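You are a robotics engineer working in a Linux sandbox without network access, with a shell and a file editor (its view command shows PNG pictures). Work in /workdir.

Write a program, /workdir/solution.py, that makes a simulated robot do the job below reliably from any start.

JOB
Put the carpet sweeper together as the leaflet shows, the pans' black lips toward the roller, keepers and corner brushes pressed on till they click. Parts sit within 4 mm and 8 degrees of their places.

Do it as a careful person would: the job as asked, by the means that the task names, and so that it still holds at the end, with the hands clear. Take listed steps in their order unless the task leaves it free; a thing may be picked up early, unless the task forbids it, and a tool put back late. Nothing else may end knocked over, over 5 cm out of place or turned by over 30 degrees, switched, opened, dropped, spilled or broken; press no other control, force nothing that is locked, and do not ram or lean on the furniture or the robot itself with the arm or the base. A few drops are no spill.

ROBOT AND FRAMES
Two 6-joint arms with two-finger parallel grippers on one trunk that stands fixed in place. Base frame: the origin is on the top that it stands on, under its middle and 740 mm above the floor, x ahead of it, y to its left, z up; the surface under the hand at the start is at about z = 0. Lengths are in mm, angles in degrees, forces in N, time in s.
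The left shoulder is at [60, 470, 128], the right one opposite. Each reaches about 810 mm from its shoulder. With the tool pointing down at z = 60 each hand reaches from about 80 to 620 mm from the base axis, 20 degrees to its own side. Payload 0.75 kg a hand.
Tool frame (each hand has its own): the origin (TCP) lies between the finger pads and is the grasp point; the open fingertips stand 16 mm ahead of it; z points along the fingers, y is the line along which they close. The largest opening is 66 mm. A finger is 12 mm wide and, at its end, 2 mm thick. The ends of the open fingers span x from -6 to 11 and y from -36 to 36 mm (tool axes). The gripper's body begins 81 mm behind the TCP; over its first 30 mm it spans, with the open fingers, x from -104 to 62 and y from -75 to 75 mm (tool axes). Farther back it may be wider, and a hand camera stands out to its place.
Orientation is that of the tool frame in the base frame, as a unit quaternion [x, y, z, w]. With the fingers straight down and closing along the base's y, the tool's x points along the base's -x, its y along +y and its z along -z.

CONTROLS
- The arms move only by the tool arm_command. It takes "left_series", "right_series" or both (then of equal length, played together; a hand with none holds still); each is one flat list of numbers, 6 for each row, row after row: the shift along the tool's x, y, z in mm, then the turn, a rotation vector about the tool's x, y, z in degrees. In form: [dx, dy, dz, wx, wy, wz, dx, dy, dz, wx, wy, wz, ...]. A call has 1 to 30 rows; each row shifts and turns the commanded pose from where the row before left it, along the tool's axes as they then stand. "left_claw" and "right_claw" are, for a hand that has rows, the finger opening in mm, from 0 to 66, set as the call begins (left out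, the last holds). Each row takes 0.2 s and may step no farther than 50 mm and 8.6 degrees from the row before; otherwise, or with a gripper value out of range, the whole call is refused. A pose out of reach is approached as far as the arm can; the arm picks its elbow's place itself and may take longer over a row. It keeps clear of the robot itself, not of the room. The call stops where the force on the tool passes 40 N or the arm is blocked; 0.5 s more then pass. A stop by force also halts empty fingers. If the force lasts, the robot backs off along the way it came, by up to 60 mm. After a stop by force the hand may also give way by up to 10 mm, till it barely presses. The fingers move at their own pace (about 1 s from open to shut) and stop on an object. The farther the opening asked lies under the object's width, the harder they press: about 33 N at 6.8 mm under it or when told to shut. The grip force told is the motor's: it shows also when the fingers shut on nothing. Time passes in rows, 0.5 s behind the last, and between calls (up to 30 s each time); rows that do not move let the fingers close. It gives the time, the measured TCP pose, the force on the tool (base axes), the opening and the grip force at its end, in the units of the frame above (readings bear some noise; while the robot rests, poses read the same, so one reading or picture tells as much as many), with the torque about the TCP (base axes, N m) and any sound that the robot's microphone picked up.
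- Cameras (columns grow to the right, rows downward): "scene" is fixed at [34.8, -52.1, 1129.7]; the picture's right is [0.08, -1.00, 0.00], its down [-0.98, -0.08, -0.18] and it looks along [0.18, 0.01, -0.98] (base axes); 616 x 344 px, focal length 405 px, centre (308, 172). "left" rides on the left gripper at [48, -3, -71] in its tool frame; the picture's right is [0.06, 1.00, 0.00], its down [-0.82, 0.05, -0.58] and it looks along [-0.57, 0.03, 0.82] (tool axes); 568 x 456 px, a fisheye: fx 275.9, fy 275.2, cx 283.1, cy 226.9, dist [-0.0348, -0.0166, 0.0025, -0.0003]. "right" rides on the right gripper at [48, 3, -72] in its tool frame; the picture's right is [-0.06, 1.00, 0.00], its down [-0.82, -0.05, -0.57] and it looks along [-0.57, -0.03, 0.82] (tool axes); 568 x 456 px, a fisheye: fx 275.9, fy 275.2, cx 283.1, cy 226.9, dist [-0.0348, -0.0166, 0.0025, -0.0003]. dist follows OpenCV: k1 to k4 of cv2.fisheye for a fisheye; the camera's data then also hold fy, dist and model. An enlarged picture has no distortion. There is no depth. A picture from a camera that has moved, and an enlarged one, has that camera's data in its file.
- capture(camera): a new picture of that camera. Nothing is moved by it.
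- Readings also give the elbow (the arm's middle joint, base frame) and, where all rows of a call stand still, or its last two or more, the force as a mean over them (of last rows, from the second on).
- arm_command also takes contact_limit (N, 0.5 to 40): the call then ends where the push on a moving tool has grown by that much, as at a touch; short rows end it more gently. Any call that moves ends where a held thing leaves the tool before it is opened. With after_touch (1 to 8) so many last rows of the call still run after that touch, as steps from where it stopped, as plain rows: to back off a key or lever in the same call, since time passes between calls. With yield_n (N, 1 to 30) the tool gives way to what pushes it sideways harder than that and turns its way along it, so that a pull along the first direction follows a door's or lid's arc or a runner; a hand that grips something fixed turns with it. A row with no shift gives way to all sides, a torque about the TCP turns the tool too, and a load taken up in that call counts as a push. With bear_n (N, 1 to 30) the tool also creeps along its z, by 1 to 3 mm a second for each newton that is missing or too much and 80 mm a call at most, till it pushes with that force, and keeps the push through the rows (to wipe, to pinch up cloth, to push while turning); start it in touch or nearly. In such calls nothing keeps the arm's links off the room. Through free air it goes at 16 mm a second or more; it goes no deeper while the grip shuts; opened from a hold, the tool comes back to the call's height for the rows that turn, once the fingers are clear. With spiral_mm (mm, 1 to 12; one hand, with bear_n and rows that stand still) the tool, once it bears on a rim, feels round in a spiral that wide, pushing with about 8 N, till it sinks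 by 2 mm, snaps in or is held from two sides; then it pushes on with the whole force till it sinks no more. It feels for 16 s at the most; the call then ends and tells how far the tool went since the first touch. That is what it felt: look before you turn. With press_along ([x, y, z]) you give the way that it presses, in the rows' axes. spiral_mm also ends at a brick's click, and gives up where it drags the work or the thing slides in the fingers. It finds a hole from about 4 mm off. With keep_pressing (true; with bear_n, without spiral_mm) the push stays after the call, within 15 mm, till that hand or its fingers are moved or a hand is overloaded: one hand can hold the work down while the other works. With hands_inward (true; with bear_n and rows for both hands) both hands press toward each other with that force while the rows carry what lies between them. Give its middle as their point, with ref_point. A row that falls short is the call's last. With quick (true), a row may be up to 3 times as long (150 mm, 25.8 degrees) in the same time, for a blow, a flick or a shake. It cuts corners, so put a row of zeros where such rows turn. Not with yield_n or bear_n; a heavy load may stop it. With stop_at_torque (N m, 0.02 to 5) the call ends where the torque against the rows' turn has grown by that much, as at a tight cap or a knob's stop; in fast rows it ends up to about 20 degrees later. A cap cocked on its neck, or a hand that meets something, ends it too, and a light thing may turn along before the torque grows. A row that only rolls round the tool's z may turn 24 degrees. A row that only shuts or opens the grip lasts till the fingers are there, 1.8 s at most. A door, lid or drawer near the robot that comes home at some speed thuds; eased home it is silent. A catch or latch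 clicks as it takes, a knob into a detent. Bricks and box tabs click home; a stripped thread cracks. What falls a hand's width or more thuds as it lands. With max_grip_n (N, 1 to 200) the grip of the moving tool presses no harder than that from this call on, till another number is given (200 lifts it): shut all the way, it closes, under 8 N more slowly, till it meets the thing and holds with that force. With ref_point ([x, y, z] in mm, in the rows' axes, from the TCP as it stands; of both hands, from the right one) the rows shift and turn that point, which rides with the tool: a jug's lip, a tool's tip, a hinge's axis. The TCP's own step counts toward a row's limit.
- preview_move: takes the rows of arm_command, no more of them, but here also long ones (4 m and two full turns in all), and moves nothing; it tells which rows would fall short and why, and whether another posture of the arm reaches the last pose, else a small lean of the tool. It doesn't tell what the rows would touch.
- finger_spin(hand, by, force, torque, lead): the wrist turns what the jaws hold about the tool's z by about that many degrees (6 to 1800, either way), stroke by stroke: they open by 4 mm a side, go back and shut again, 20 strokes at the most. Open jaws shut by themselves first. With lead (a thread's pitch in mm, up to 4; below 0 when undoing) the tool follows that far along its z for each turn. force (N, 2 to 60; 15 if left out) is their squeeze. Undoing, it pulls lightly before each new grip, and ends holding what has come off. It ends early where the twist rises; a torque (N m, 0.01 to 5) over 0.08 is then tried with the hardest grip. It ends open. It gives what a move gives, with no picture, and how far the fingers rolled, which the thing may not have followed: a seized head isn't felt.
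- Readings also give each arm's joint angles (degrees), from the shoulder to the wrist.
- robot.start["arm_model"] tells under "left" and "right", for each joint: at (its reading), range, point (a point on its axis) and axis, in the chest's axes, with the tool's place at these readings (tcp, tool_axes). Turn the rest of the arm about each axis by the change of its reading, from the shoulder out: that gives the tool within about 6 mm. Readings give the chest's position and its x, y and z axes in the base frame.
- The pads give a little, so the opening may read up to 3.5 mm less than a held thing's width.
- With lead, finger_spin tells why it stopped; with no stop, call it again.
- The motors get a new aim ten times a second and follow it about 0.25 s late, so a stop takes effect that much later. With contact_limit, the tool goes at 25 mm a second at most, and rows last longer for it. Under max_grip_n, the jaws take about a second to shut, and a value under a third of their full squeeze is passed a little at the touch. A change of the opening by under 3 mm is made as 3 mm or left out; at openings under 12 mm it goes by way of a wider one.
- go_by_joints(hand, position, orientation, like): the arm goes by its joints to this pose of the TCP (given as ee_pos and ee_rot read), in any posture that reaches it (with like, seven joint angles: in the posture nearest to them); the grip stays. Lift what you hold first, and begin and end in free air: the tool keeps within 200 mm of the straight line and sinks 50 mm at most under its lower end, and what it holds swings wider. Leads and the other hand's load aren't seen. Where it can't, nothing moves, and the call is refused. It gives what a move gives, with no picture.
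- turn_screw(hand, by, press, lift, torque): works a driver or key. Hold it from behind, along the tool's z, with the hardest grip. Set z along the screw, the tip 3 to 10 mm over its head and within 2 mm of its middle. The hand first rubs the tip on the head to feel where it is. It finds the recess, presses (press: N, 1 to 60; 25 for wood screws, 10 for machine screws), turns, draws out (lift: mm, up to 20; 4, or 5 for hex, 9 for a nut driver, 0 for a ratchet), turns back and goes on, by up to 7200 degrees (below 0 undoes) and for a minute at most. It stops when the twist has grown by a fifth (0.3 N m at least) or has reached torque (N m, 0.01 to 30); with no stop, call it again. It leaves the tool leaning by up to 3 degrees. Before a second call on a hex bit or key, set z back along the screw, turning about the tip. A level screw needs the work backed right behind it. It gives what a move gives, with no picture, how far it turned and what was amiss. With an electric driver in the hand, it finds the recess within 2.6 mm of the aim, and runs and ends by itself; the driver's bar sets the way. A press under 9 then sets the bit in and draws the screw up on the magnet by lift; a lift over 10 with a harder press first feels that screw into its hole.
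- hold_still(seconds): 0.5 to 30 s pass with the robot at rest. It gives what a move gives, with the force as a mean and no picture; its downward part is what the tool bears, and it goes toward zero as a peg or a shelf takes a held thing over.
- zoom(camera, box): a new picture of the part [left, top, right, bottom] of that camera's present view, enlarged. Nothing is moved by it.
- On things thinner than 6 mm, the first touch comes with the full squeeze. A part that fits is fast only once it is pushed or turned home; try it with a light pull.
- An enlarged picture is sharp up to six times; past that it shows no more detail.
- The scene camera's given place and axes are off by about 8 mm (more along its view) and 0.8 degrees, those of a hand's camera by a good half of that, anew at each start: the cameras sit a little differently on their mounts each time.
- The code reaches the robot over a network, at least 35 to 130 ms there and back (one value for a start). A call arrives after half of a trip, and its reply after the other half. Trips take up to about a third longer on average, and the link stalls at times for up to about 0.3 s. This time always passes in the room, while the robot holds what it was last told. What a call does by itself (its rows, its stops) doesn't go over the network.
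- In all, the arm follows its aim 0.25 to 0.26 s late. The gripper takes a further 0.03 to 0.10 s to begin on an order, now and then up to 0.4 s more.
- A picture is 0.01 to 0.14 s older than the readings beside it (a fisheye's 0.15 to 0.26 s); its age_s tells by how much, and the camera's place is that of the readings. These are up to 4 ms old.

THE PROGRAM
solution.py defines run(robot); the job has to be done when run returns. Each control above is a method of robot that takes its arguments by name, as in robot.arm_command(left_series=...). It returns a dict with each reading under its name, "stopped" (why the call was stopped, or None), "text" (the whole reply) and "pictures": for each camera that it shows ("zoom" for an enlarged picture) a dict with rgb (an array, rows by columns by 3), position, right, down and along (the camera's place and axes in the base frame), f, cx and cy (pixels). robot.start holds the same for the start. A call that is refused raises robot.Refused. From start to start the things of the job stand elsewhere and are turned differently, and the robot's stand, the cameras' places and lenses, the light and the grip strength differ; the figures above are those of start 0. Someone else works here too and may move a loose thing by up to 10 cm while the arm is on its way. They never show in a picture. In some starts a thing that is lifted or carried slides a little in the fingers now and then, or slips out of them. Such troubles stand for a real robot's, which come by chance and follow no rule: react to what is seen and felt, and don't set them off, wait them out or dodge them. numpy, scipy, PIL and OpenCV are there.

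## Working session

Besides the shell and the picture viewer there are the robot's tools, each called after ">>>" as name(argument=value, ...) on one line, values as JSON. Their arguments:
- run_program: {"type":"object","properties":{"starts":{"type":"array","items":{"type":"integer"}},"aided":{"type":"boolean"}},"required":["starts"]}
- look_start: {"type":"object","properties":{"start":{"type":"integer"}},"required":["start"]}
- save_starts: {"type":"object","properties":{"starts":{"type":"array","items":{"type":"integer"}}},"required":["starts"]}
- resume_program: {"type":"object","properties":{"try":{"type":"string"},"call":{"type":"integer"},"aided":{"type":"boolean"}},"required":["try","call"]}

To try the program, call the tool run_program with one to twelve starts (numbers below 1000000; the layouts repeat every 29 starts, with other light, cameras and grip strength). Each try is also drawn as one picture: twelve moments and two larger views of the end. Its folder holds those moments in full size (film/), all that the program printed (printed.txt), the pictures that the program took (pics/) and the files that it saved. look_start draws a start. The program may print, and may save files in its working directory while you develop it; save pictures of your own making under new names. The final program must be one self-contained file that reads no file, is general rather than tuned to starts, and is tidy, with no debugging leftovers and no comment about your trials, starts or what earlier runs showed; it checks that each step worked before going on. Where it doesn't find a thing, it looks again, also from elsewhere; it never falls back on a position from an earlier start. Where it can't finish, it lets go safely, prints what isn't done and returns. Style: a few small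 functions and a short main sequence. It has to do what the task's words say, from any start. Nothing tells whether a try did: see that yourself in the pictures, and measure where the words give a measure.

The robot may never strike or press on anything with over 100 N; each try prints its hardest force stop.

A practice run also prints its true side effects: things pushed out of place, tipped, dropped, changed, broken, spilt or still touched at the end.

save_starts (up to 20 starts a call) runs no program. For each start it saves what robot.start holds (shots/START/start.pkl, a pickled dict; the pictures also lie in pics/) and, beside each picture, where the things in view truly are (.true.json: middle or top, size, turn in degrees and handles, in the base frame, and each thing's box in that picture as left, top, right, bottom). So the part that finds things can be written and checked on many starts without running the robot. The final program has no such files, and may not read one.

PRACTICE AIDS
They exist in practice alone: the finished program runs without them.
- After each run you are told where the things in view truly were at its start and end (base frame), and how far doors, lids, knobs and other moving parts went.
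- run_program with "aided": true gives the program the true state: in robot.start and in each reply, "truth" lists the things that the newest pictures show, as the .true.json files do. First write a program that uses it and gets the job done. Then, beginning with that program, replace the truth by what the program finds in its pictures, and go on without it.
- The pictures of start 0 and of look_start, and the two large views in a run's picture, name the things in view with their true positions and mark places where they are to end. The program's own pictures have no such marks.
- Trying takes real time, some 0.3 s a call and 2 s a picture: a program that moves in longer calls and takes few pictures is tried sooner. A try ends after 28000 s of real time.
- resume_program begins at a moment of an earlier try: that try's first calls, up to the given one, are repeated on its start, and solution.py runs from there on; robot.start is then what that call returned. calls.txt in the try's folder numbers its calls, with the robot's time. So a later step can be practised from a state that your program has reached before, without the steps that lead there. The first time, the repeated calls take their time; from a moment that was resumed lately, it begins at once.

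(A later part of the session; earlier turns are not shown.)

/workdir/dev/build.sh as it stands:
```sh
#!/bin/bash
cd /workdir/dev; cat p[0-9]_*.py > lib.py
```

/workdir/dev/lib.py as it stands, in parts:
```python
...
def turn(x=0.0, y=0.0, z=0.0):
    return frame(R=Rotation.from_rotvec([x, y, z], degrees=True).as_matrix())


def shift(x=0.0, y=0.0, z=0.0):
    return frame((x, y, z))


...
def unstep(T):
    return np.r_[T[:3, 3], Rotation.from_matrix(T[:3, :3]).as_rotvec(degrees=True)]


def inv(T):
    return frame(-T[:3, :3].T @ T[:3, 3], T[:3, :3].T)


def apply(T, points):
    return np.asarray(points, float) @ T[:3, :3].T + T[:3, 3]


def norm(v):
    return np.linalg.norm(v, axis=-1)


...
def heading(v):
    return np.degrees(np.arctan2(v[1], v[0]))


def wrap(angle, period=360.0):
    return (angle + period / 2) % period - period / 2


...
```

```bash
cd /workdir; cat dev/p8_plan.py dev/p9_job.py
```

```text
# ---------------------------------------------------------------- choosing grips and ways

class Relief:
    """How high things stand over each square millimetre of the table, and within three margins round it."""

    MARGINS = ((1, 100.0), (3, 1.0), (8, 0.4))  # each with the cost of coming that near

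    def __init__(self, solids, back):
        heights, self.back = np.zeros(EXTENT.astype(int), np.float32), back
        slices = [(z, points[points[:, 2] > z - 1]) for points in solids for z in np.unique(points[:, 2].round())]
        for z, points in sorted(slices, key=lambda piece: piece[0]):
            outline = cv2.convexHull((8 * (points[:, :2] - CORNER))[:, ::-1].astype(np.int32))
            cv2.fillConvexPoly(heights, outline, z, shift=3)
        discs = (cv2.getStructuringElement(cv2.MORPH_ELLIPSE, (2 * m - 1,) * 2) for m, _ in self.MARGINS)
        self.heights = [cv2.dilate(heights, disc) + min(m, 2) - 1 for disc, (m, _) in zip(discs, self.MARGINS)]

    def crowding(self, points):
        """The cost of having clouds of points where they are; far out it counts on the leaflet and a wall."""
        x, y, z = np.moveaxis(points, -1, 0)
        cell = tuple(np.moveaxis((points[..., :2] - CORNER).round().clip(0, EXTENT - 1).astype(int), -1, 0))
        near = sum(cost * (z < heights[cell]).any(-1) for heights, (_, cost) in zip(self.heights, self.MARGINS))
        return near + np.maximum(np.maximum(x - 0.6 * z - self.back, np.abs(y) - 560), 0).max(-1) / 25


def efforts(kind, pose, relief, gap):
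    """For each arm and grip, what it costs to hold the part at this pose, and with which of the part's turns."""
    tools = pose @ kind.turns[:, None] @ np.array([grip.tool for grip in kind.grips])
    tilt = np.degrees(np.arccos(-tools[..., 2, 2].clip(-1, 1)))
    camera_height = tools[..., 2, :3] @ [48, 0, -71]
    cost = (tilt / 25) ** 2 + 100 * (tilt > 53) + (86 - camera_height) / 50 + [grip.cost for grip in kind.grips]
    cost += 100 * (np.abs(tools[..., 2, 1]) > 0.13)
    for i, j in np.argwhere(cost < 100):
        cost[i, j] += relief.crowding(apply(tools[i, j], hand_points(kind.grips[j].width + 2 * gap)))
    cost = np.array([cost + strain(side, tools) for side in SIDE])
    return cost.min(1), cost.argmin(1)


def free_spots(kind, relief, wood, count=24):
    """Poses for a part on bare table that both arms may reach, the roomiest first."""
    bare = wood & (relief.heights[0][::int(CELL), ::int(CELL)] < 2)
    room = CELL * cv2.distanceTransform(bare.astype(np.uint8), cv2.DIST_L2, 5)
    spots = []
    for rest, yaw in itertools.product(kind.rests[not kind.stands:3], range(0, 180, 30)):
        places = RNG.uniform([90, -220], [280, 220], (150, 2))
        outline = apply(turn(z=yaw) @ rest, kind.shape.p[::5])[:, :2]
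        free = room[tuple(((places[:, None] + outline - CORNER) / CELL).astype(int).T)].min(0)
        worth = np.minimum(free, 45) - np.abs(places[:, 1]) / 6 - 100 * (free < 12)
        spots += [(worth[i], shift(*places[i]) @ turn(z=yaw) @ rest) for i in np.argsort(-worth)[:2] if free[i] >= 12]
    return [pose for _, pose in sorted(spots, key=lambda spot: -spot[0])[:count]]


def easiest(relief, tools, costs, opening, sides=SIDE):
    """The arm and the one of the tool poses that cost least, strain and crowding counted in."""
    costs = costs + np.array([relief.crowding(apply(tool, hand_points(opening))) for tool in tools])
    totals = np.array([costs + strain(side, tools) for side in sides])
    arm, i = np.unravel_index(totals.argmin(), totals.shape)
    return list(sides)[arm], tools[i]


def slants(point, leans):
    """Poses at a point with z pointing down, at all headings and these leans, and the cost of each lean."""
    yaws, leans = np.array(list(itertools.product(range(0, 360, 15), leans))).T
    return np.array([downward(point, yaw, lean) for yaw, lean in zip(yaws, leans)]), leans


Leg = collections.namedtuple("Leg", "side part grip width goal final")
REGRIP = 4.0  # the cost of putting a part down on the way


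def plan(bench, kind, seat, parts):
    """The first leg of the easiest way to bring one of the parts to a seat, by way of the table if need be."""
    target = bench.housing @ kind.seats[seat]
    starts = [efforts(kind, part.pose, bench.relief(part), GAP) for part in parts]
    goals, ends = [target], [efforts(kind, target, bench.relief(*parts[:len(parts) == 1]), GAP / 2)]

    def links(rows):
        return np.array([[a + b for b, _ in ends] for a, _ in rows])

    if links(starts).min() > REGRIP + 1:
        relief = bench.relief()
        goals += free_spots(kind, relief, bench.wood)
        ends += [efforts(kind, spot, relief, GAP) for spot in goals[1:]]
    between = links(ends).min((2, 3)) + REGRIP
    onward = np.r_[0, between[1:, 0]]
    onward = np.minimum(onward, (between + onward).min(1))
    total = links(starts) + onward[:, None, None]
    i, j, arm, g = np.unravel_index(total.argmin(), total.shape)
    if total.min() >= 100:
        raise GiveUp(f"no way to bring the {kind.name} to its place")
    first, last = kind.turns[starts[i][1][arm, g]], kind.turns[ends[j][1][arm, g]]
    if DEBUG: print(' plan', list(SIDE)[arm], g, 'cost', round(starts[i][0][arm,g],1), round(ends[j][0][arm,g],1), round(onward[j],1), 'to', unstep(goals[j]).round())
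    return Leg(list(SIDE)[arm], parts[i], first @ kind.grips[g].tool, kind.grips[g].width, goals[j] @ last @ inv(first),
               j == 0)


# ---------------------------------------------------------------- the bench and looking about on it

GAP, SAFE = 6.0, 165.0  # room between an open finger and the part; the height at which the hands travel
HOME = {side: downward([300, 470 * sign, 240]) for side, sign in SIDE.items()}
LOOKOUTS = [(480, 480), (480, 280), (480, 90), (290, 130), (70, 120), (70, 290), (280, 320), (260, 520)]


class Bench:
    """What is known of the things on the table, and the arms that work on them."""

    def __init__(self, robot):
        self.robot, self.arms = robot, {side: Arm(robot, side) for side in SIDE}
        self.housing, self.back, self.parts, self.wood = None, None, [], None

    def of(self, kind):
        return [part for part in self.parts if part.kind is kind]

    def things(self, *left_out):
        return [(HOUSING, self.housing, 0.3)] + [(p.kind.shape, p.pose, 1.0) for p in self.parts if p not in left_out]

    def relief(self, *left_out):
        solids = [apply(pose, points) for shape, pose, _ in self.things(*left_out) for points in shape.solids]
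        return Relief(solids + FIXTURES, self.back)

    def use(self, side):
        """Gives an arm, with the other one out of its way."""
        for other, arm in self.arms.items():
            if other != side and norm(unstep(inv(HOME[other]) @ arm.tool())) > 30:
                self.travel(arm, HOME[other])
        return self.arms.get(side)

    def travel(self, arm, goal, load=np.zeros((0, 3)), **options):
        """Goes up, across and down; by way of the free middle of the arm's side if the direct way is tight."""
        def lifted(pose):
            return within_reach(arm.side, shift(z=max(SAFE - pose[2, 3], 0)) @ pose)

        def tightness(poses):
            path = [q for a, b in zip(poses, poses[1:]) for q in arm.route(a, b)]
            return max(relief.crowding(apply(forward(arm.side, q), points)) for q in path)

        relief, points = self.relief(), np.vstack([hand_points(OPEN), load])
        up, over = lifted(arm.tool()), lifted(goal)
        middle = [frame([260, 230 * SIDE[arm.side], 210], pose[:3, :3]) for pose in (up, over)]
        way = min([[up, over], [up, middle[0], over], [up, middle[1], over], [up, *middle, over]],
                  key=lambda poses: tightness(poses) + 0.1 * len(poses))
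        arm.move(*way, goal, **options)

    def look_at(self, x, y, distance=300, sides=SIDE):
        """A hand's view of a place on the table, from above as nearly as may be."""
        sights, leans = slants([x, y, 20], range(-30, 31, 10))
        tools = sights @ shift(z=-distance) @ turn(y=10) @ shift(-48, 0, 71)
        side, tool = easiest(self.relief(), tools, (leans / 20) ** 2 + 0.2 * tools[:, 0, 0], OPEN, sides)
        arm = self.use(side)
        self.travel(arm, tool, opening=OPEN)
        return arm.look()

    def survey(self, wobble=0):
        """Views of the whole table."""
        places = [(side, np.multiply(place, [1, SIDE[side]])) for side in SIDE for place in LOOKOUTS]
        views = [self.look_at(*place + RNG.uniform(-wobble, wobble, 2), sides=[side]) for side, place in places]
        self.wood = from_above(views, "wood", 0) > 0.5
        return views

    def follow_housing(self, view, rough=True):
        """Corrects the housing's pose by a hand's view; tells whether it shows there."""
        for spread in [[2, 2, 2, 0.4, 0.4, 0.7], [5, 5, 3, 0.7, 0.7, 2], [14, 14, 4, 0.7, 0.7, 4]][rough:]:
            pose, share = fit(HOUSING, self.housing, spread, [view], self.things()[1:], spread[0] > 2)
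            if DEBUG: print('  housing', round(share,2), unstep(inv(self.housing)@pose).round(1))
            if share > 0.5:
                self.move_housing(pose)
                return True
        return False

    def move_housing(self, pose):
        for part in self.parts:
            if part.seat is not None:
                part.pose = pose @ inv(self.housing) @ part.pose
        self.housing = pose

    def housing_in_scene(self):
        """Where the scene camera shows the housing; the hands draw back if they hide it."""
        for back in (0, 80):
            for arm in self.arms.values():
                arm.move(within_reach(arm.side, shift(z=max(200 - arm.tool()[2, 3], 0)) @ arm.tool()),
                         shift(-back / 2, SIDE[arm.side] * back / 2) @ HOME[arm.side])
            pose = find_housing(View(self.robot.capture(camera="scene")["pictures"]["scene"]))
            if pose is not None:
                return pose
        raise GiveUp("the housing was not found")


def calibrate(bench):
    """Finds the housing and learns from it how far the arms' readings are off."""
    for arm in bench.arms.values():
        arm.tie()
    for _ in range(3):
        housing, sightings, fingers = bench.housing_in_scene(), [], {}
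        for arm in bench.arms.values():
            seen, fingers[arm] = sight_housing(arm, housing)
            sightings += seen
            arm.move(HOME[arm.side])
        moved = norm(unstep(inv(housing) @ bench.housing_in_scene()))
        if DEBUG: print('moved', moved, len(sightings))
        if moved < 4 and len(sightings) > 1.5 * len(SIGHTS):
            bench.housing, misses = solve_offsets(sightings, fingers, housing)
            bench.back = bench.housing[0, 3] + 150
            if DEBUG: print('cal', misses.round(1))
            if np.median(misses) < 2.5:
                return
    raise GiveUp("the hands' cameras do not agree on the housing")


def look_for(bench, kind, near=None):
    """Finds the missing parts of a kind: round the place where one was last seen, or else all over the table."""
    if near is not None:
        views = []
        for dx, dy in ((0, 0), (-70, -70), (70, 70), (-70, 70), (70, -70)):
            views.append(bench.look_at(np.clip(near[0] + dx, 60, 520), np.clip(near[1] + dy, -540, 540)))
            if spot(bench, kind, views):
                return
    for wobble in (0, 40):
        if spot(bench, kind, bench.survey(wobble)):
            return


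# ---------------------------------------------------------------- the work

def sight(bench, part, view, moves, turns, rough=True):
    """Corrects a part's pose by a view; tells whether it shows there."""
    guess, kind = part.pose, part.kind
    pose, share = fit(kind.shape, guess, kind.spread(guess, moves, turns), [view], bench.things(part), rough)
    if DEBUG: print('  part', round(share,2), round(likeness(kind, pose, [view]),2), unstep(inv(guess)@pose).round(1))
    if share > 0.5:
        part.pose = pose
    return share > 0.5


def pick(bench, arm, leg):
    """Takes the part and lifts it; gives its pose in the hand."""
    part, name = leg.part, leg.part.kind.name
    bench.travel(arm, within_reach(arm.side, part.pose @ leg.grip @ shift(15, 0, -100)), opening=OPEN)
    if not sight(bench, part, arm.look(), (5, 5, 2), (0.7, 0.7, 3)):
        raise Setback(f"the {name} is not where it was")
    arm.move(part.pose @ leg.grip @ shift(z=-50), opening=leg.width + 2 * GAP)
    if not sight(bench, part, arm.look(), (2, 2, 2.5), (0.5, 0.5, 1), rough=False):
        raise Setback(f"the {name} has been moved")
    arm.move(part.pose @ leg.grip, pace=10, rest=True)
    if not sight(bench, part, arm.look(), (1.5, 1.5, 1.5), (0.4, 0.4, 0.7), rough=False):
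        raise Setback(f"the {name} is not between the fingers")
    arm.settle(part.pose @ leg.grip, FINGERTIPS, 0.7)
    held = inv(arm.tool()) @ part.pose
    arm.set_fingers(0)
    if DEBUG: print('  grip', arm.opening(), arm.reading[arm.side+'_grasp_force'], unstep(inv(held@leg.grip)).round(1))
    if abs(arm.opening() + 1.2 - leg.width) > 3:
        raise Setback(f"the fingers missed the {name}")
    arm.move(shift(z=45) @ arm.tool(), pace=10)
    return held


def check_hold(bench, arm, leg, held):
    """Looks at the held part; gives its pose in the hand, and the view."""
    part, view = leg.part, arm.look()
    guess = part.pose = view.tool @ shift(y=-apply(held @ leg.grip, FINGERTIPS)[1]) @ held
    if arm.opening() < leg.width - 4:
        raise Setback(f"the {part.kind.name} slipped out of the fingers")
    for moves, turns, rough, least in (((1, 0.3, 1), (0.7, 1, 0.4), False, 0.68), ((5, 0.3, 5), (2, 10, 2), True, 0.45)):
        pose, share = fit(part.kind.shape, guess, part.kind.spread(held, moves, turns), [view], bench.things(part), rough)
        if DEBUG: print('  held', round(share,2), unstep(inv(guess)@pose).round(1), arm.opening())
        if share > least:
            part.pose = pose
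            break
    return inv(view.tool) @ part.pose, view


def let_go(arm, width):
    """Opens a little, so that the fingers do not wedge, and draws back to where the camera shows the part."""
    arm.set_fingers(min(max(width + GAP, 12), OPEN))
    arm.move(within_reach(arm.side, arm.tool() @ shift(z=-30), 595), pace=10)
    arm.move(within_reach(arm.side, arm.tool() @ shift(10, 0, -55)), opening=OPEN)


def put_down(bench, arm, leg, held):
    """Sets the held part on the table, to be taken anew."""
    part = leg.part
    bench.travel(arm, within_reach(arm.side, shift(z=30) @ leg.goal @ inv(held)), apply(held, part.kind.shape.p[::10]))
    held, _ = check_hold(bench, arm, leg, held)
    arm.move(shift(z=5) @ leg.goal @ inv(held), pace=8, rest=True)
    arm.lower(apply(arm.tool() @ held, [0, 0, 0])[2] - leg.goal[2, 3] + 3, held[:3, 3])
    part.pose = arm.tool() @ held
    if DEBUG: print('  down', unstep(inv(leg.goal)@part.pose).round(1), arm.reading[arm.side+'_force'])
    let_go(arm, leg.width)
    if not sight(bench, part, arm.look(), (3, 3, 1), (1, 1, 2)):
        raise Setback(f"the {part.kind.name} did not stay where it was put")


FEELERS = [(0, 0), (0, 0), (1, 0), (-1, 0), (0, 1), (0, -1), (1.8, 0), (-1.8, 0)]  # the aim's offsets, try by try


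def insert(bench, arm, leg, held, seat):
    """Lowers the held part into its seat; where it stays on the rim, lifts it and aims anew."""
    part, kind = leg.part, leg.part.kind

    def goal(height, feeler=(0, 0)):
        return bench.housing @ shift(*feeler, height) @ seat @ inv(held)

    def approach(height, rough):
        nonlocal held
        held, view = check_hold(bench, arm, leg, held)
        return bench.follow_housing(view, rough)

    near = False
    for feeler in FEELERS:
        if not near:
            bench.travel(arm, within_reach(arm.side, goal(60)), apply(held, kind.shape.p[::10]))
            near = approach(60, True)
        if near:
            arm.move(goal(kind.depth + 4), pace=10, rest=True)
            near = approach(4, False)
        if not near:
            bench.move_housing(bench.housing_in_scene())
            continue
        arm.settle(goal(kind.depth + 3, feeler), held[:3, 3])
        if DEBUG: print('  hover', unstep(inv(goal(0)@held)@arm.tool()@held).round(1))
        arm.lower(arm.tool()[2, 3] - goal(-2)[2, 3], held[:3, 3])
        if DEBUG: print('  down', unstep(inv(goal(0)@held)@arm.tool()@held).round(1), arm.reading[arm.side+'_force'])
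        approach(0, False)
        error = unstep(inv(bench.housing @ seat) @ part.pose)
        if DEBUG: print('  seat', error.round(1))
        if error[2] < min(kind.depth - 5, 6):
            break
    let_go(arm, leg.width)


def check_seat(bench, part, seat, view):
    """Whether a view shows the part in its seat."""
    bench.follow_housing(view)
    if not sight(bench, part, view, (2, 2, 3), (2, 2, 2)):
        return False
    errors = [unstep(inv(bench.housing @ part.kind.seats[seat] @ spin) @ part.pose) for spin in part.kind.turns]
    error = min(errors, key=lambda e: norm(e[3:]))
    if DEBUG: print('  left', error.round(1))
    return norm(error[:3]) < 3.6 and norm(error[3:] * part.kind.free) < 6


def press_home(bench, arm, part):
    """Presses on the part with the shut fingers, harder each time, till it clicks."""
    for force in (18, 24, 30):
        for stud in part.kind.studs:
            tools, leans = slants(apply(part.pose, stud), range(-30, 31, 5))
            tools = np.array([tool @ shift(*-FINGERTIPS) @ shift(x=lean / 6) for tool, lean in zip(tools, leans)])
            roll = np.abs(joints_for(arm.side, tools)[:, 5] - arm.joints()[5])
            _, touch = easiest(bench.relief(part), tools, (leans / 20) ** 2 + roll / 200, 0, [arm.side])
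            above = within_reach(arm.side, shift(z=45) @ touch)
            arm.move(above, shift(z=7) @ touch, pace=15, opening=0, rest=True)
            arm.settle(shift(z=5) @ touch, FINGERTIPS, 0.8)
            arm.lower(7.9, FINGERTIPS)
            if DEBUG: print('  tips', offset(touch, arm.tool(), FINGERTIPS).round(1), arm.reading[arm.side+'_force'], touch[:3,2].round(2))
            arm.press(force)
            arm.move(above, pace=15)
        if "snap" in " ".join(arm.heard):
            part.clicked = True
            return


def bring(bench, leg, seat):
    """Carries out one leg of a part's way to a seat."""
    part, arm = leg.part, bench.use(leg.side)
    goal = inv(bench.housing) @ leg.goal
    held = pick(bench, arm, leg)
    if not leg.final:
        return put_down(bench, arm, leg, held)
    arm.heard.clear()
    insert(bench, arm, leg, held, goal)
    if not check_seat(bench, part, seat, arm.look()):
        raise Setback(f"the {part.kind.name} does not lie in its place")
    part.seat = seat
    if part.kind.studs:
        press_home(bench, arm, part)


def fill_seat(bench, kind, seat):
    """Fits a part into a seat; after a setback it lets go, looks for the part afresh and tries again."""
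    for _ in range(10):
        if DEBUG: print(kind.name, seat, bench.robot.n); checkpoint(bench)
        loose = [part for part in bench.of(kind) if part.seat is None]
        if not loose:
            look_for(bench, kind)
            loose = [part for part in bench.of(kind) if part.seat is None]
        if not loose:
            raise GiveUp(f"a {kind.name} was not found")
        leg = plan(bench, kind, seat, loose)
        try:
            bring(bench, leg, seat)
        except Setback as why:
            print(f"{kind.name}: {why}; looking again")
            let_go(bench.arms[leg.side], leg.width + GAP)
            bench.parts.remove(leg.part)
            look_for(bench, kind, leg.part.pose[:2, 3])
        if leg.part.seat is not None and leg.part in bench.parts:
            return
    raise GiveUp(f"a {kind.name} would not go into its place")
```

```bash
cd /workdir; cat dev/hooks.py dev/aid.py dev/lay.py dev/t22.py dev/fits.py dev/viz.py dev/ed.py; ls runs | tail -20; ls runs/020_start7
```

```text
"""dev only: numbers the pictures, logs fits and truth."""
import sys,pickle,time
sys.path.insert(0,'/workdir/dev')
import numpy as np
np.set_printoptions(precision=2,suppress=True,linewidth=200)
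LOG=dict(views={},fits=[],truth={},calls=[],notes=[])
class Tap:
    def __init__(s,robot): s._r=robot; s.n=0; s.start=robot.start; s.Refused=robot.Refused; s.mark(robot.start); s.last=robot.start
    def mark(s,r):
        for k,p in r.get('pictures',{}).items(): p['id']=f'{s.n:03d}_{k}'
        if r.get('truth'): LOG['truth'][s.n]=r['truth']
    def __getattr__(s,name):
        f=getattr(s._r,name)
        def call(**k):
            r=f(**k); s.n+=1; s.mark(r)
            LOG['calls'].append((s.n,name,{a:b for a,b in k.items() if 'series' not in a},{a:b for a,b in r.items() if a not in('pictures','truth')}))
            if 'time' in r: s.last=r
            return r
        return call
def install(lib,robot):
    tap=Tap(robot); init=lib.View.__init__; fit=lib.fit; LOG['tap']=None
    def vinit(v,p,*a): init(v,p,*a); v.id=p.get('id')
    lib.View.__init__=vinit
    def name(sh):
        for k,v in vars(lib).items():
            if v is sh: return k
            if getattr(v,'shape',None) is sh: return k
                for kk,vv in v.items():
                    if vv is sh or getattr(vv,'shape',None) is sh: return kk
    def lfit(shape,guess,spread,views,*a,**k):
        T,q=fit(shape,guess,spread,views,*a,**k)
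        LOG['fits'].append(dict(n=tap.n,shape=name(shape),guess=guess,spread=spread,pose=T,share=q,views=[(v.id,v.pose,getattr(v,'tool',None),getattr(v,'opening',None),v.cast) for v in views]))
        return T,q
    lib.fit=lfit
    if hasattr(lib,'Arm'):
        pv=lib.Arm.place_view
        def lpv(a,v):
            r=pv(a,v); LOG['views'][v.id]=dict(pose=v.pose,tool=v.tool,opening=v.opening,cast=v.cast,q=v.read_joints,side=a.side); return r
        lib.Arm.place_view=lpv
        sd=lib.Arm.send
        def lsd(a,*x,**k):
            sd(a,*x,**k); LOG.setdefault('cmd',[]).append((tap.n,a.side,a.command,a.read_pose(),a.reading[a.side+'_force'],a.reading[a.side+'_torque']))
        lib.Arm.send=lsd
    return tap
def save(**k): LOG.update(k); pickle.dump(LOG,open('log.pkl','wb'))

class _P(pickle.Pickler):
    def persistent_id(s,o):
        import lib
        if isinstance(o,Tap): return 'robot'
        if isinstance(o,lib.Kind): return o.name
def checkpoint(bench):
    with open(f'ck_{bench.robot.n}.pkl','wb') as f: _P(f).dump(bench)
def restore(robot,run,n):
    import lib,glob
    class U(pickle.Unpickler):
        def persistent_load(s,k): return robot if k=='robot' else [x for x in lib.KINDS if x.name==k][0]
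    robot.n=n; b=U(open(f'/workdir/runs/{run}/ck_{n}.pkl','rb')).load()
    return b
from lib import *
NAMES={'roller':ROLLER,'comb':COMB,'pan':PAN,'corner':BRUSH,'wheel':WHEEL,'keeper':KEEPER}
def kind_of(t): return next((k for n,k in NAMES.items() if n in t['name']),None)
def aided_parts(bench,truth,views):
    h=[t for t in truth if 'housing' in t['name']][0]; corr=bench.housing@inv(shift(*h['centre'][:2])@turn(z=h['yaw']+90))
    for t in truth:
        k=kind_of(t)
        if k:
            T=corr@shift(*t['centre'])@turn(z={KEEPER:t['yaw'],BRUSH:0}.get(k,t['yaw']+90))
            T,q=fit(k.shape,T,k.spread(T, (4, 4, 2), (.5, .5, 2)),best_views(views,T[:3,3])); bench.parts.append(Part(k,T))
import json,glob,numpy as np,cv2
def truth(s):
    seen=[]
    for f in sorted(glob.glob(f'/workdir/shots/{s}/pics/*.true.json')):
        for t in json.load(open(f))['things']:
            if not any(t['name']==u['name'] and t['centre']==u['centre'] for u in seen): seen.append(t)
    return seen
if __name__=='__main__':
    im=np.full((800,1400,3),255,np.uint8); P=lambda x,y:(int(700-y),int(720-x))
    col={'hou':(0,0,255),'rol':(0,0,0),'com':(0,200,255),'pan':(150,150,150),'whe':(80,80,0),'kee':(255,0,0),'cor':(0,160,0)}
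    for s in range(29):
        T=truth(s); 
        if len(T)!=16: print(s,len(T))
        for t in T:
            k=[k for k in col if k in t['name']][0]; c=t['centre']
            b=cv2.boxPoints(((c[0],c[1]),(t['size'][0],t['size'][1]),t['yaw']))
            cv2.polylines(im,[np.array([P(*p) for p in b])],True,col[k],1)
            if k in('cor','kee') or k=='pan' and abs(t['yaw']+90)>3: cv2.putText(im,str(s),P(c[0],c[1]+8),0,.33,col[k],1)
    for x,y,r in((0,0,45),(60,470,100),(60,-470,100)): cv2.circle(im,P(x,y),r,(0,0,0),2)
    cv2.imwrite('/workdir/out/a.png',im)
import pickle,sys,numpy as np
from lib import *
np.set_printoptions(precision=1,suppress=True,linewidth=200)
run,a,b=sys.argv[1],*map(int,sys.argv[2:4])
L=pickle.load(open(f"/workdir/runs/{run.replace('_','_start')}/log.pkl",'rb'))
for c in L['calls']:
    r=c[3]
    if a<=c[0]<=b and 'time' in r:
        h='right' if r['right_ee_pos'][2]<r['left_ee_pos'][2] else 'left'
        T=frame(r[h+'_ee_pos'],Rotation.from_quat(r[h+'_ee_rot']).as_matrix()); T=forward(h,joints_for(h,T)+L['arms'][h][0])
        print(c[0],c[1][:3],h[0],{k:v for k,v in c[2].items() if k not in('position','orientation','press_along','hand')},r['time'],apply(T,FINGERTIPS),r[h+'_force'],r[h+'_opening'],r.get('heard') or '',(r['stopped'] or '')[:20])
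# usage: fits.py RUN n1 n2 ... [-s scale] [-c cols] : overlays of the fits made right after those call numbers (a:b for a range)
import lib,sys,glob
from lib import *
from viz import *
def shape_of(n): return getattr(lib,n) if n=='HOUSING' else getattr(lib,n).shape if n else None
def view_of(run,L,rec):
    vid,pose,tool,op,cast=rec; v=getview(lib,run,vid,L); v.pose=pose; return v
if __name__=='__main__':
    a=sys.argv[1:]; s=1.;c=3;crop=300
    for k in('-s','-c','-h'):
        if k in a:
            i=a.index(k); val=float(a[i+1]); del a[i:i+2]
            if k=='-s': s=val
            elif k=='-h': crop=int(val)
            else: c=int(val)
    run=glob.glob('/workdir/runs/'+a[0].replace('_','_start') if '_' in a[0] else '/workdir/runs/'+a[0]+'*')[0]; L=pickle.load(open(run+'/log.pkl','rb')); ims=[];lab=[]
    ns=[n for x in a[1:] for n in(range(int(x.split(':')[0]),int(x.split(':')[1])+1) if ':' in x else [int(x)])]
    for n in ns:
        fs=[f for f in L['fits'] if f['n']==n and f['shape']]
        if not fs:
            for vid in [v for v in L['views'] if int(v.split('_')[0])==n]: ims.append(canvas(getview(lib,run,vid,L),s)[:int(crop*s)]); lab.append(vid)
            continue
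        v=view_of(run,L,fs[-1]['views'][-1]); fs=fs[-3:]
        ims.append(overlay(lib,v,[(shape_of(f['shape']),f['pose']) for f in sorted(fs,key=lambda f:f['shape']=='HOUSING')],s,[(shape_of(f['shape']),f['pose'],1) for f in fs[-2:]])[:int(crop*s)]); lab.append(f"{n} "+' '.join(f"{f['shape'][:3]} {f['share']:.2f}" for f in fs))
    mont(ims,c,'/workdir/out/a.png',1,lab)
import cv2,numpy as np,pickle,json,os
from mont import mont
np.set_printoptions(precision=2,suppress=True,linewidth=200)
def loadpic(f):
    j=json.load(open(f.replace('.png','.json'))); j['rgb']=cv2.imread(f)[...,::-1].copy(); return j
def canvas(view,s=2):
    return cv2.resize(view.rgb[...,::-1],None,fx=s,fy=s,interpolation=cv2.INTER_CUBIC)
def dots(im,px,s=2,col=(0,255,0),r=1):
    for i,(u,v) in enumerate(px):
        if abs(u)<5000 and abs(v)<5000:
            c=col if isinstance(col,tuple) else tuple(int(x) for x in col[i])
            cv2.circle(im,(int(((u+.5)*s-.5)*16),int(((v+.5)*s-.5)*16)),int(r*16),c,-1,cv2.LINE_AA,4)
    return im
def overlay(lib,view,items,s=1.5,others=()):
    im=canvas(view,s)
    for k,(sh,T) in enumerate(items):
        e=lib.Edges(sh,T,view,[o for o in others if o[0] is not sh or not np.allclose(o[1],T)])
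        if len(e.px): dots(im,e.px,s,np.where(e.outline[:,None],(0,255,0),(255,255,0)) if k==0 else (255,0,255),r=.6)
    return im
def getview(lib,run,vid,L=None,pose=None):
    L=L or pickle.load(open(f'{run}/log.pkl','rb'))
    v=lib.View(loadpic(picfile(run,vid,L))); v.id=vid
    d=L['views'].get(vid)
    if d:
        v.balance(d['cast']); v.pose,v.tool,v.opening,v.read_joints,v.side=d['pose'],d['tool'],d['opening'],d['q'],d['side']
        v.hidden=[(lib.FINGER,v.tool@s@lib.shift(y=v.opening/2),1.0) for s in (np.eye(4),lib.MIRROR)]
    return v
def picfile(run,vid,L):
    import glob
    if vid.startswith('000'): return f'{run}/pics/{vid}.png'
    fs=sorted((f for f in glob.glob(run+'/pics/*.png') if not os.path.basename(f).startswith('000')),key=lambda f:int(os.path.basename(f).split('_')[0]))
    ns=[c[0] for c in L['calls'] if c[1] in('capture','zoom')]
    return fs[len(fs)-len(ns)+ns.index(int(vid.split('_')[0]))]
def sub(f,a,b,n=1):
    f='/workdir/dev/'+f; s=open(f).read(); assert a in s,(f,a); open(f,'w').write(s.replace(a,b) if n==0 else s.replace(a,b,n))
def between(f,a,b,new):
    f='/workdir/dev/'+f; s=open(f).read(); i=s.index(a); j=s.index(b,i) if b else len(s); open(f,'w').write(s[:i]+new+s[j:])
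013_start8
014_start1
014_start8
015_start0
015_start28
015_start3
016_start0
017_start1
018_start0
018_start1
019_start0
019_start1
019_start28
019_start7
020_start0
020_start1
020_start11
020_start24
020_start5
020_start7
calls.txt
ck_102.pkl
ck_138.pkl
ck_347.pkl
ck_438.pkl
ck_73.pkl
film
film.png
log.pkl
out.txt
pics
printed.txt
solution.py
```

View /workdir/start0/pics/000_scene.png

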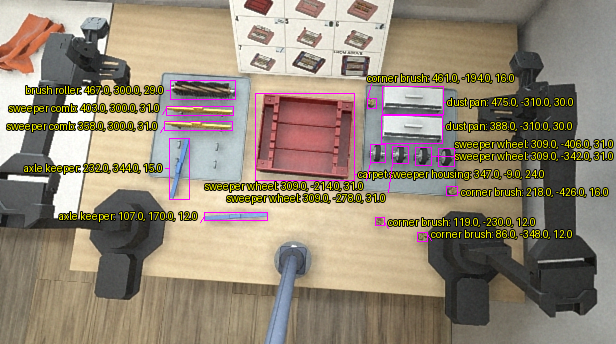

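```bash
cd /workdir/dev; export OMP_NUM_THREADS=1 OPENBLAS_NUM_THREADS=1; cat > tr.py <<'E'
# tr.py RUN name a b : true pose of the named parts in the housing's frame, when it changes
import pickle,sys,numpy as np
from lib import *
np.set_printoptions(precision=1,suppress=True,linewidth=200)
run,name=sys.argv[1:3]; a,b=map(int,sys.argv[3:5])
L=pickle.load(open(f"/workdir/runs/{run.replace('_','_start')}/log.pkl",'rb'))
H=None;last=None
for n,T in sorted(L['truth'].items()):
    for t in T:
        if 'housing' in t['name']: H=shift(*t['centre'][:2])@turn(z=wrap(t['yaw']+90,180))
    if a<=n<=b:
        s=[(apply(inv(H),t['centre']).round(1).tolist(),round(t['yaw']-heading(H[:2,0]),1),t['size']) for t in T if name in t['name']]
        s=[x for x in s if len(sys.argv)>5 or norm(np.array(x[0][:2]))<170]
        if s!=last and s: print(n,s); last=s
E
python tr.py 020_7 comb 102 160; grep -n "" ../runs/020_start7/out.txt | sed -n 20,60p; python tr.py 020_11 comb 117 160;python tr.py 020_5 comb 107 160; python tr.py 020_1 comb 100 200;  python tr.py 020_24 roller 70 160; python -c "
import pickle
L=pickle.load(open('/workdir/runs/020_start7/log.pkl','rb')); print(L['truth'][max(L['truth'])][0])"
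```

```text
114 [([40.0, 16.0, 132.0], np.float64(78.0), [190.0, 5.0, 49.0])]
115 [([33.0, -3.0, 92.0], np.float64(90.0), [190.0, 5.0, 49.0])]
117 [([31.0, -1.0, 52.0], np.float64(90.0), [190.0, 5.0, 49.0])]
119 [([29.0, -1.0, 52.0], np.float64(90.0), [190.0, 5.0, 49.0])]
120 [([29.0, 0.0, 51.0], np.float64(90.0), [190.0, 5.0, 49.0])]
123 [([29.0, -1.0, 52.0], np.float64(89.0), [190.0, 5.0, 49.0])]
124 [([30.0, -2.0, 51.0], np.float64(90.0), [190.0, 5.0, 49.0])]
125 [([29.0, -2.0, 51.0], np.float64(90.0), [190.0, 5.0, 49.0])]
126 [([29.0, -1.0, 51.0], np.float64(90.0), [190.0, 5.0, 49.0])]
127 [([30.0, -1.0, 35.0], np.float64(90.0), [190.0, 5.0, 49.0])]
149 [([30.0, -1.0, 35.0], np.float64(90.0), [190.0, 5.0, 49.0]), ([29.0, -1.0, 90.0], np.float64(-90.0), [190.0, 5.0, 49.0])]
151 [([30.0, -1.0, 34.0], np.float64(90.0), [190.0, 5.0, 49.0]), ([34.0, -8.0, 83.0], np.float64(-90.0), [190.0, 5.0, 49.0])]
153 [([30.0, -1.0, 34.0], np.float64(90.0), [190.0, 5.0, 49.0]), ([34.0, -8.0, 83.0], np.float64(-89.0), [190.0, 5.0, 49.0])]
154 [([30.0, -1.0, 34.0], np.float64(90.0), [190.0, 5.0, 49.0]), ([34.0, -9.0, 83.0], np.float64(-89.0), [190.0, 5.0, 49.0])]
156 [([30.0, -1.0, 35.0], np.float64(90.0), [190.0, 5.0, 49.0]), ([34.0, -3.0, 61.0], np.float64(-91.0), [190.0, 5.0, 49.0])]
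20:  housing 0.89 [ 0.3  0.7 -0.1  0.   0.   0. ]
21:  part 0.9 0.76 [ 0.4 -0.9  0.  -0.1  0.   0.2]
22:  left [-0.2  1.8  1.3 -1.1 -0.5  0.5]
23:comb 0 102
24: plan left 6 cost 0.3 0.8 0.0 to [367.  31.  35.   0.  -0.  -0.]
25:  part 1.0 0.86 [-0.1 -0.2 -0.2 -0.   0.1 -0.1]
26:  part 0.99 0.89 [ 0.1  0.7  1.   0.  -0.1 -0. ]
27:  part 0.94 0.82 [-0.4 -2.   1.3  0.  -0.2  0. ]
28:  grip 4.0 22.5 [-0.3 -0.  -0.9 -0.3 -0.9 -0.1]
29:  held 0.88 [-0.5  1.2  0.7  0.1 -1.   0.3] 4.0
30:  housing 0.92 [-1.4 -0.3 -0.5 -0.3  0.   0. ]
31:  held 0.92 [-0.7  0.8  0.7  0.1 -0.7  0.1] 4.0
32:  housing 0.99 [-0.4 -0.1  0.5  0.1 -0.  -0.1]
33:  hover [-0.2 -0.7 19.6  0.4 -1.7  0.2]
34:  touch [0.4, 1.3, 7.0]
35:  down [-2.1  0.1  3.6  0.7 -1.5  0.3] [0.4, 1.3, 7.0]
36:  held 0.92 [-0.6  0.2  0.3  0.3 -0.3 -0.1] 4.0
37:  housing 0.98 [-0.3 -0.1 -0.   0.1  0.  -0. ]
38:  seat [-0.2  1.   3.9  1.1 -1.9  0.3]
39:  housing 0.91 [ 0.8 -0.1 -0.  -0.2  0.1  0.1]
40:  part 0.99 0.88 [-0.7  0.3  1.   1.7  1.2 -0.1]
41:  left [-0.1  1.3  4.9  2.6 -0.6  0.1]
42:comb: the comb does not lie in its place; looking again
43: spot comb [(np.float32(0.68), [366.0, 28.0, 29.0])]
44:comb 0 138
45: plan left 6 cost 0.3 0.8 0.0 to [366.  31.  35.  -0.   0.  -0.]
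46:  part 0.97 0.82 [-1.   1.3  0.1  0.   0.3 -0.2]
47:  part 0.97 0.87 [-0.  -0.  -0.  -0.   0.1 -0. ]
48:  part 0.93 0.86 [ 0.4 -0.3  1.1 -0.   0.3 -0. ]
49:  grip 4.0 21.6 [ 0.2 -0.4  1.1  0.5  0.   0.2]
50:  held 0.86 [ 0.5  0.1 -0.2 -0.1  0.5  0.1] 4.0
51:  housing 0.92 [ 0.1  0.3 -0.6 -0.1  0.  -0.1]
52:  held 0.84 [ 0.   0.2  0.1  0.7  0.6 -0.1] 4.2
53:  housing 0.94 [-0.5 -0.2  0.5  0.   0.1 -0. ]
54:  hover [ 4.1  0.3 24.9 -0.4 -0.4  0.3]
55:  touch [-0.6, 1.3, 7.2]
56:  down [ 4.9 -0.1 25.  -0.6 -0.6  0.3] [-0.6, 1.3, 7.2]
57:  held 0.9 [ 0.6 -0.7  1.2 -0.7  0.3 -0.2] 4.0
58:  housing 0.99 [-0.3  0.   0.2  0.  -0.1  0. ]
59:  seat [ 3.9 -2.  25.9 -1.2 -0.1  0.1]
60:  held 0.85 [ 0.8 -0.5  1.3 -0.5  0.7 -0.1] 4.0
129 [([26.4, 11.1, 114.0], np.float64(90.0), [190.0, 5.0, 49.0])]
130 [([31.2, 3.9, 91.0], np.float64(90.0), [190.0, 5.0, 49.0])]
132 [([30.0, -0.0, 53.0], np.float64(90.0), [190.0, 5.0, 49.0])]
134 [([31.0, -0.1, 55.0], np.float64(90.0), [190.0, 5.0, 49.0])]
135 [([32.0, -1.1, 55.0], np.float64(90.0), [190.0, 5.0, 49.0])]
136 [([31.0, -0.1, 51.0], np.float64(90.0), [190.0, 5.0, 49.0])]
137 [([32.0, -1.1, 59.0], np.float64(90.0), [190.0, 5.0, 49.0])]
138 [([33.0, -0.2, 57.0], np.float64(90.0), [190.0, 5.0, 49.0])]
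139 [([30.0, -0.0, 52.0], np.float64(90.0), [190.0, 5.0, 49.0])]
140 [([31.0, -1.1, 54.0], np.float64(90.0), [190.0, 5.0, 49.0])]
141 [([30.1, 1.0, 54.0], np.float64(90.0), [190.0, 5.0, 49.0])]
142 [([30.0, -1.0, 36.0], np.float64(90.0), [190.0, 5.0, 49.0])]
144 [([30.0, -1.0, 35.0], np.float64(90.0), [190.0, 5.0, 49.0])]
117 [([31.0, 2.0, 132.0], np.float64(91.0), [190.0, 5.0, 49.0])]
118 [([33.0, -2.0, 96.0], np.float64(91.0), [190.0, 5.0, 49.0])]
120 [([31.0, 2.0, 53.0], np.float64(91.0), [190.0, 5.0, 49.0])]
122 [([30.0, 0.0, 51.0], np.float64(91.0), [190.0, 5.0, 49.0])]
123 [([30.0, -3.0, 53.0], np.float64(90.0), [190.0, 5.0, 49.0])]
124 [([30.0, -2.0, 52.0], np.float64(90.0), [190.0, 5.0, 49.0])]
125 [([29.0, -2.0, 52.0], np.float64(90.0), [190.0, 5.0, 49.0])]
128 [([30.0, 0.0, 47.0], np.float64(90.0), [190.0, 5.0, 49.0])]
129 [([30.0, 2.0, 41.0], np.float64(90.0), [190.0, 5.0, 49.0])]
131 [([30.0, -2.0, 52.0], np.float64(90.0), [190.0, 5.0, 49.0])]
133 [([29.0, -1.0, 51.0], np.float64(90.0), [190.0, 5.0, 49.0])]
134 [([29.0, -2.0, 51.0], np.float64(91.0), [190.0, 5.0, 49.0])]
135 [([30.0, -1.0, 35.0], np.float64(90.0), [190.0, 5.0, 49.0])]
160 [([30.0, 0.0, 35.0], np.float64(91.0), [190.0, 5.0, 49.0])]
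116 [([35.4, 23.4, 136.0], np.float64(78.0), [190.0, 5.0, 49.0])]
117 [([28.1, 3.5, 94.0], np.float64(89.0), [190.0, 5.0, 49.0])]
119 [([29.1, 4.5, 52.0], np.float64(90.0), [190.0, 5.0, 49.0])]
121 [([31.0, -0.5, 53.0], np.float64(90.0), [190.0, 5.0, 49.0])]
123 [([31.0, 0.5, 53.0], np.float64(90.0), [190.0, 5.0, 49.0])]
125 [([30.0, 0.5, 34.0], np.float64(90.0), [190.0, 5.0, 49.0])]
127 [([30.0, 0.5, 35.0], np.float64(90.0), [190.0, 5.0, 49.0])]
141 [([-11.5, 27.2, 138.0], np.float64(72.0), [190.0, 5.0, 49.0]), ([30.0, 0.5, 35.0], np.float64(90.0), [190.0, 5.0, 49.0])]
142 [([-30.0, 0.5, 95.0], np.float64(90.0), [190.0, 5.0, 49.0]), ([30.0, 0.5, 35.0], np.float64(90.0), [190.0, 5.0, 49.0])]
143 [([-30.0, 1.5, 95.0], np.float64(90.0), [190.0, 5.0, 49.0]), ([30.0, 0.5, 35.0], np.float64(90.0), [190.0, 5.0, 49.0])]
144 [([-29.0, 0.5, 54.0], np.float64(90.0), [190.0, 5.0, 49.0]), ([30.0, 0.5, 35.0], np.float64(90.0), [190.0, 5.0, 49.0])]
146 [([-30.0, 1.5, 54.0], np.float64(90.0), [190.0, 5.0, 49.0]), ([30.0, 0.5, 35.0], np.float64(90.0), [190.0, 5.0, 49.0])]
148 [([-30.0, -0.5, 35.0], np.float64(90.0), [190.0, 5.0, 49.0]), ([30.0, 0.5, 35.0], np.float64(90.0), [190.0, 5.0, 49.0])]
90 [([-1.0, -1.0, 96.0], np.float64(-91.0), [190.0, 43.0, 43.0])]
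92 [([2.0, -0.0, 51.0], np.float64(-91.0), [190.0, 43.0, 43.0])]
94 [([2.0, 2.0, 51.0], np.float64(-90.0), [190.0, 43.0, 43.0])]
95 [([2.0, 1.0, 53.0], np.float64(-90.0), [190.0, 43.0, 43.0])]
97 [([1.0, 1.0, 49.0], np.float64(-90.0), [190.0, 43.0, 43.0])]
98 [([2.0, -0.0, 50.0], np.float64(-90.0), [190.0, 43.0, 43.0])]
99 [([2.0, 1.0, 50.0], np.float64(-90.0), [190.0, 43.0, 43.0])]
100 [([1.0, -1.0, 43.0], np.float64(-90.0), [190.0, 43.0, 43.0])]
102 [([1.0, 1.0, 46.0], np.float64(-90.0), [190.0, 43.0, 43.0])]
104 [([2.0, 1.0, 53.0], np.float64(-90.0), [190.0, 43.0, 43.0])]
105 [([1.1, 3.0, 51.0], np.float64(-90.0), [190.0, 43.0, 43.0])]
106 [([2.0, 2.0, 52.0], np.float64(-90.0), [190.0, 43.0, 43.0])]
107 [([1.0, -0.0, 41.0], np.float64(-90.0), [190.0, 43.0, 43.0])]
109 [([1.0, -0.0, 38.0], np.float64(-90.0), [190.0, 43.0, 43.0])]
126 [([1.0, 1.0, 39.0], np.float64(-90.0), [190.0, 43.0, 43.0])]
127 [([1.0, 1.0, 81.0], np.float64(-90.0), [190.0, 43.0, 43.0])]
128 [([2.0, -1.0, 164.0], np.float64(89.0), [190.0, 43.0, 43.0])]
129 [([1.0, -1.0, 103.0], np.float64(89.0), [190.0, 43.0, 43.0])]
131 [([2.0, 1.0, 59.0], np.float64(89.0), [190.0, 43.0, 43.0])]
133 [([0.0, 1.0, 51.0], np.float64(90.0), [190.0, 43.0, 43.0])]
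134 [([0.0, 2.0, 51.0], np.float64(90.0), [190.0, 43.0, 43.0])]
135 [([1.0, 2.0, 51.0], np.float64(90.0), [190.0, 43.0, 43.0])]
137 [([-1.0, 2.0, 50.0], np.float64(90.0), [190.0, 43.0, 43.0])]
138 [([0.0, 1.0, 51.0], np.float64(90.0), [190.0, 43.0, 43.0])]
139 [([1.0, 2.0, 50.0], np.float64(90.0), [190.0, 43.0, 43.0])]
140 [([0.0, 1.0, 51.0], np.float64(90.0), [190.0, 43.0, 43.0])]
141 [([1.0, 2.0, 38.0], np.float64(90.0), [190.0, 43.0, 43.0])]
{'name': 'carpet sweeper housing', 'centre': [325.0, 33.0, 24.0], 'size': [260.0, 228.0, 47.0], 'yaw': -90.0, 'tilt': 0, 'foot_top_z': [0.0, 47.0]}
```

```bash
cd /workdir/dev; export OMP_NUM_THREADS=1 OPENBLAS_NUM_THREADS=1; ./build.sh; python - <<'E'
import pickle
from lib import *
np.set_printoptions(precision=1,suppress=True,linewidth=200)
L=pickle.load(open('/workdir/runs/020_start7/log.pkl','rb'))
for f in L['fits']:
    if 102<=f['n']<=136: print(f['n'],f['shape'],round(f['share'],2),unstep(f['pose']))
E
python fits.py 020_7 103:135 -s 1.3 -c 2 -h 330
```

```text
102 HOUSING 0.89 [337.   31.5   0.    0.   -0.1  -0.5]
102 ROLLER 0.9 [337.1  29.7  39.1   0.7  -1.7 180. ]
104 COMB 1.0 [401.9 350.7  30.3  -0.1   0.   -0.3]
106 COMB 0.99 [402.  351.3  31.2  -0.   -0.   -0.3]
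108 COMB 0.94 [401.5 349.3  32.6   0.   -0.3  -0.3]
116 COMB 0.88 [368.5  29.9  96.1   1.4   0.6 179.9]
116 HOUSING 0.92 [335.6  31.2  -0.5  -0.2  -0.   -0.5]
118 COMB 0.92 [365.6  30.2  56.6   0.7   0.3 179.6]
118 HOUSING 0.99 [335.2  31.2   0.   -0.2  -0.1  -0.5]
129 COMB 0.92 [365.1  29.9  39.1   2.8   1.9 179.7]
129 HOUSING 0.98 [334.9  31.1  -0.   -0.1  -0.1  -0.6]
133 HOUSING 0.91 [335.7  31.   -0.   -0.2   0.   -0.4]
133 COMB 0.99 [365.8  29.6  40.1   0.9   4.5 179.7]
```

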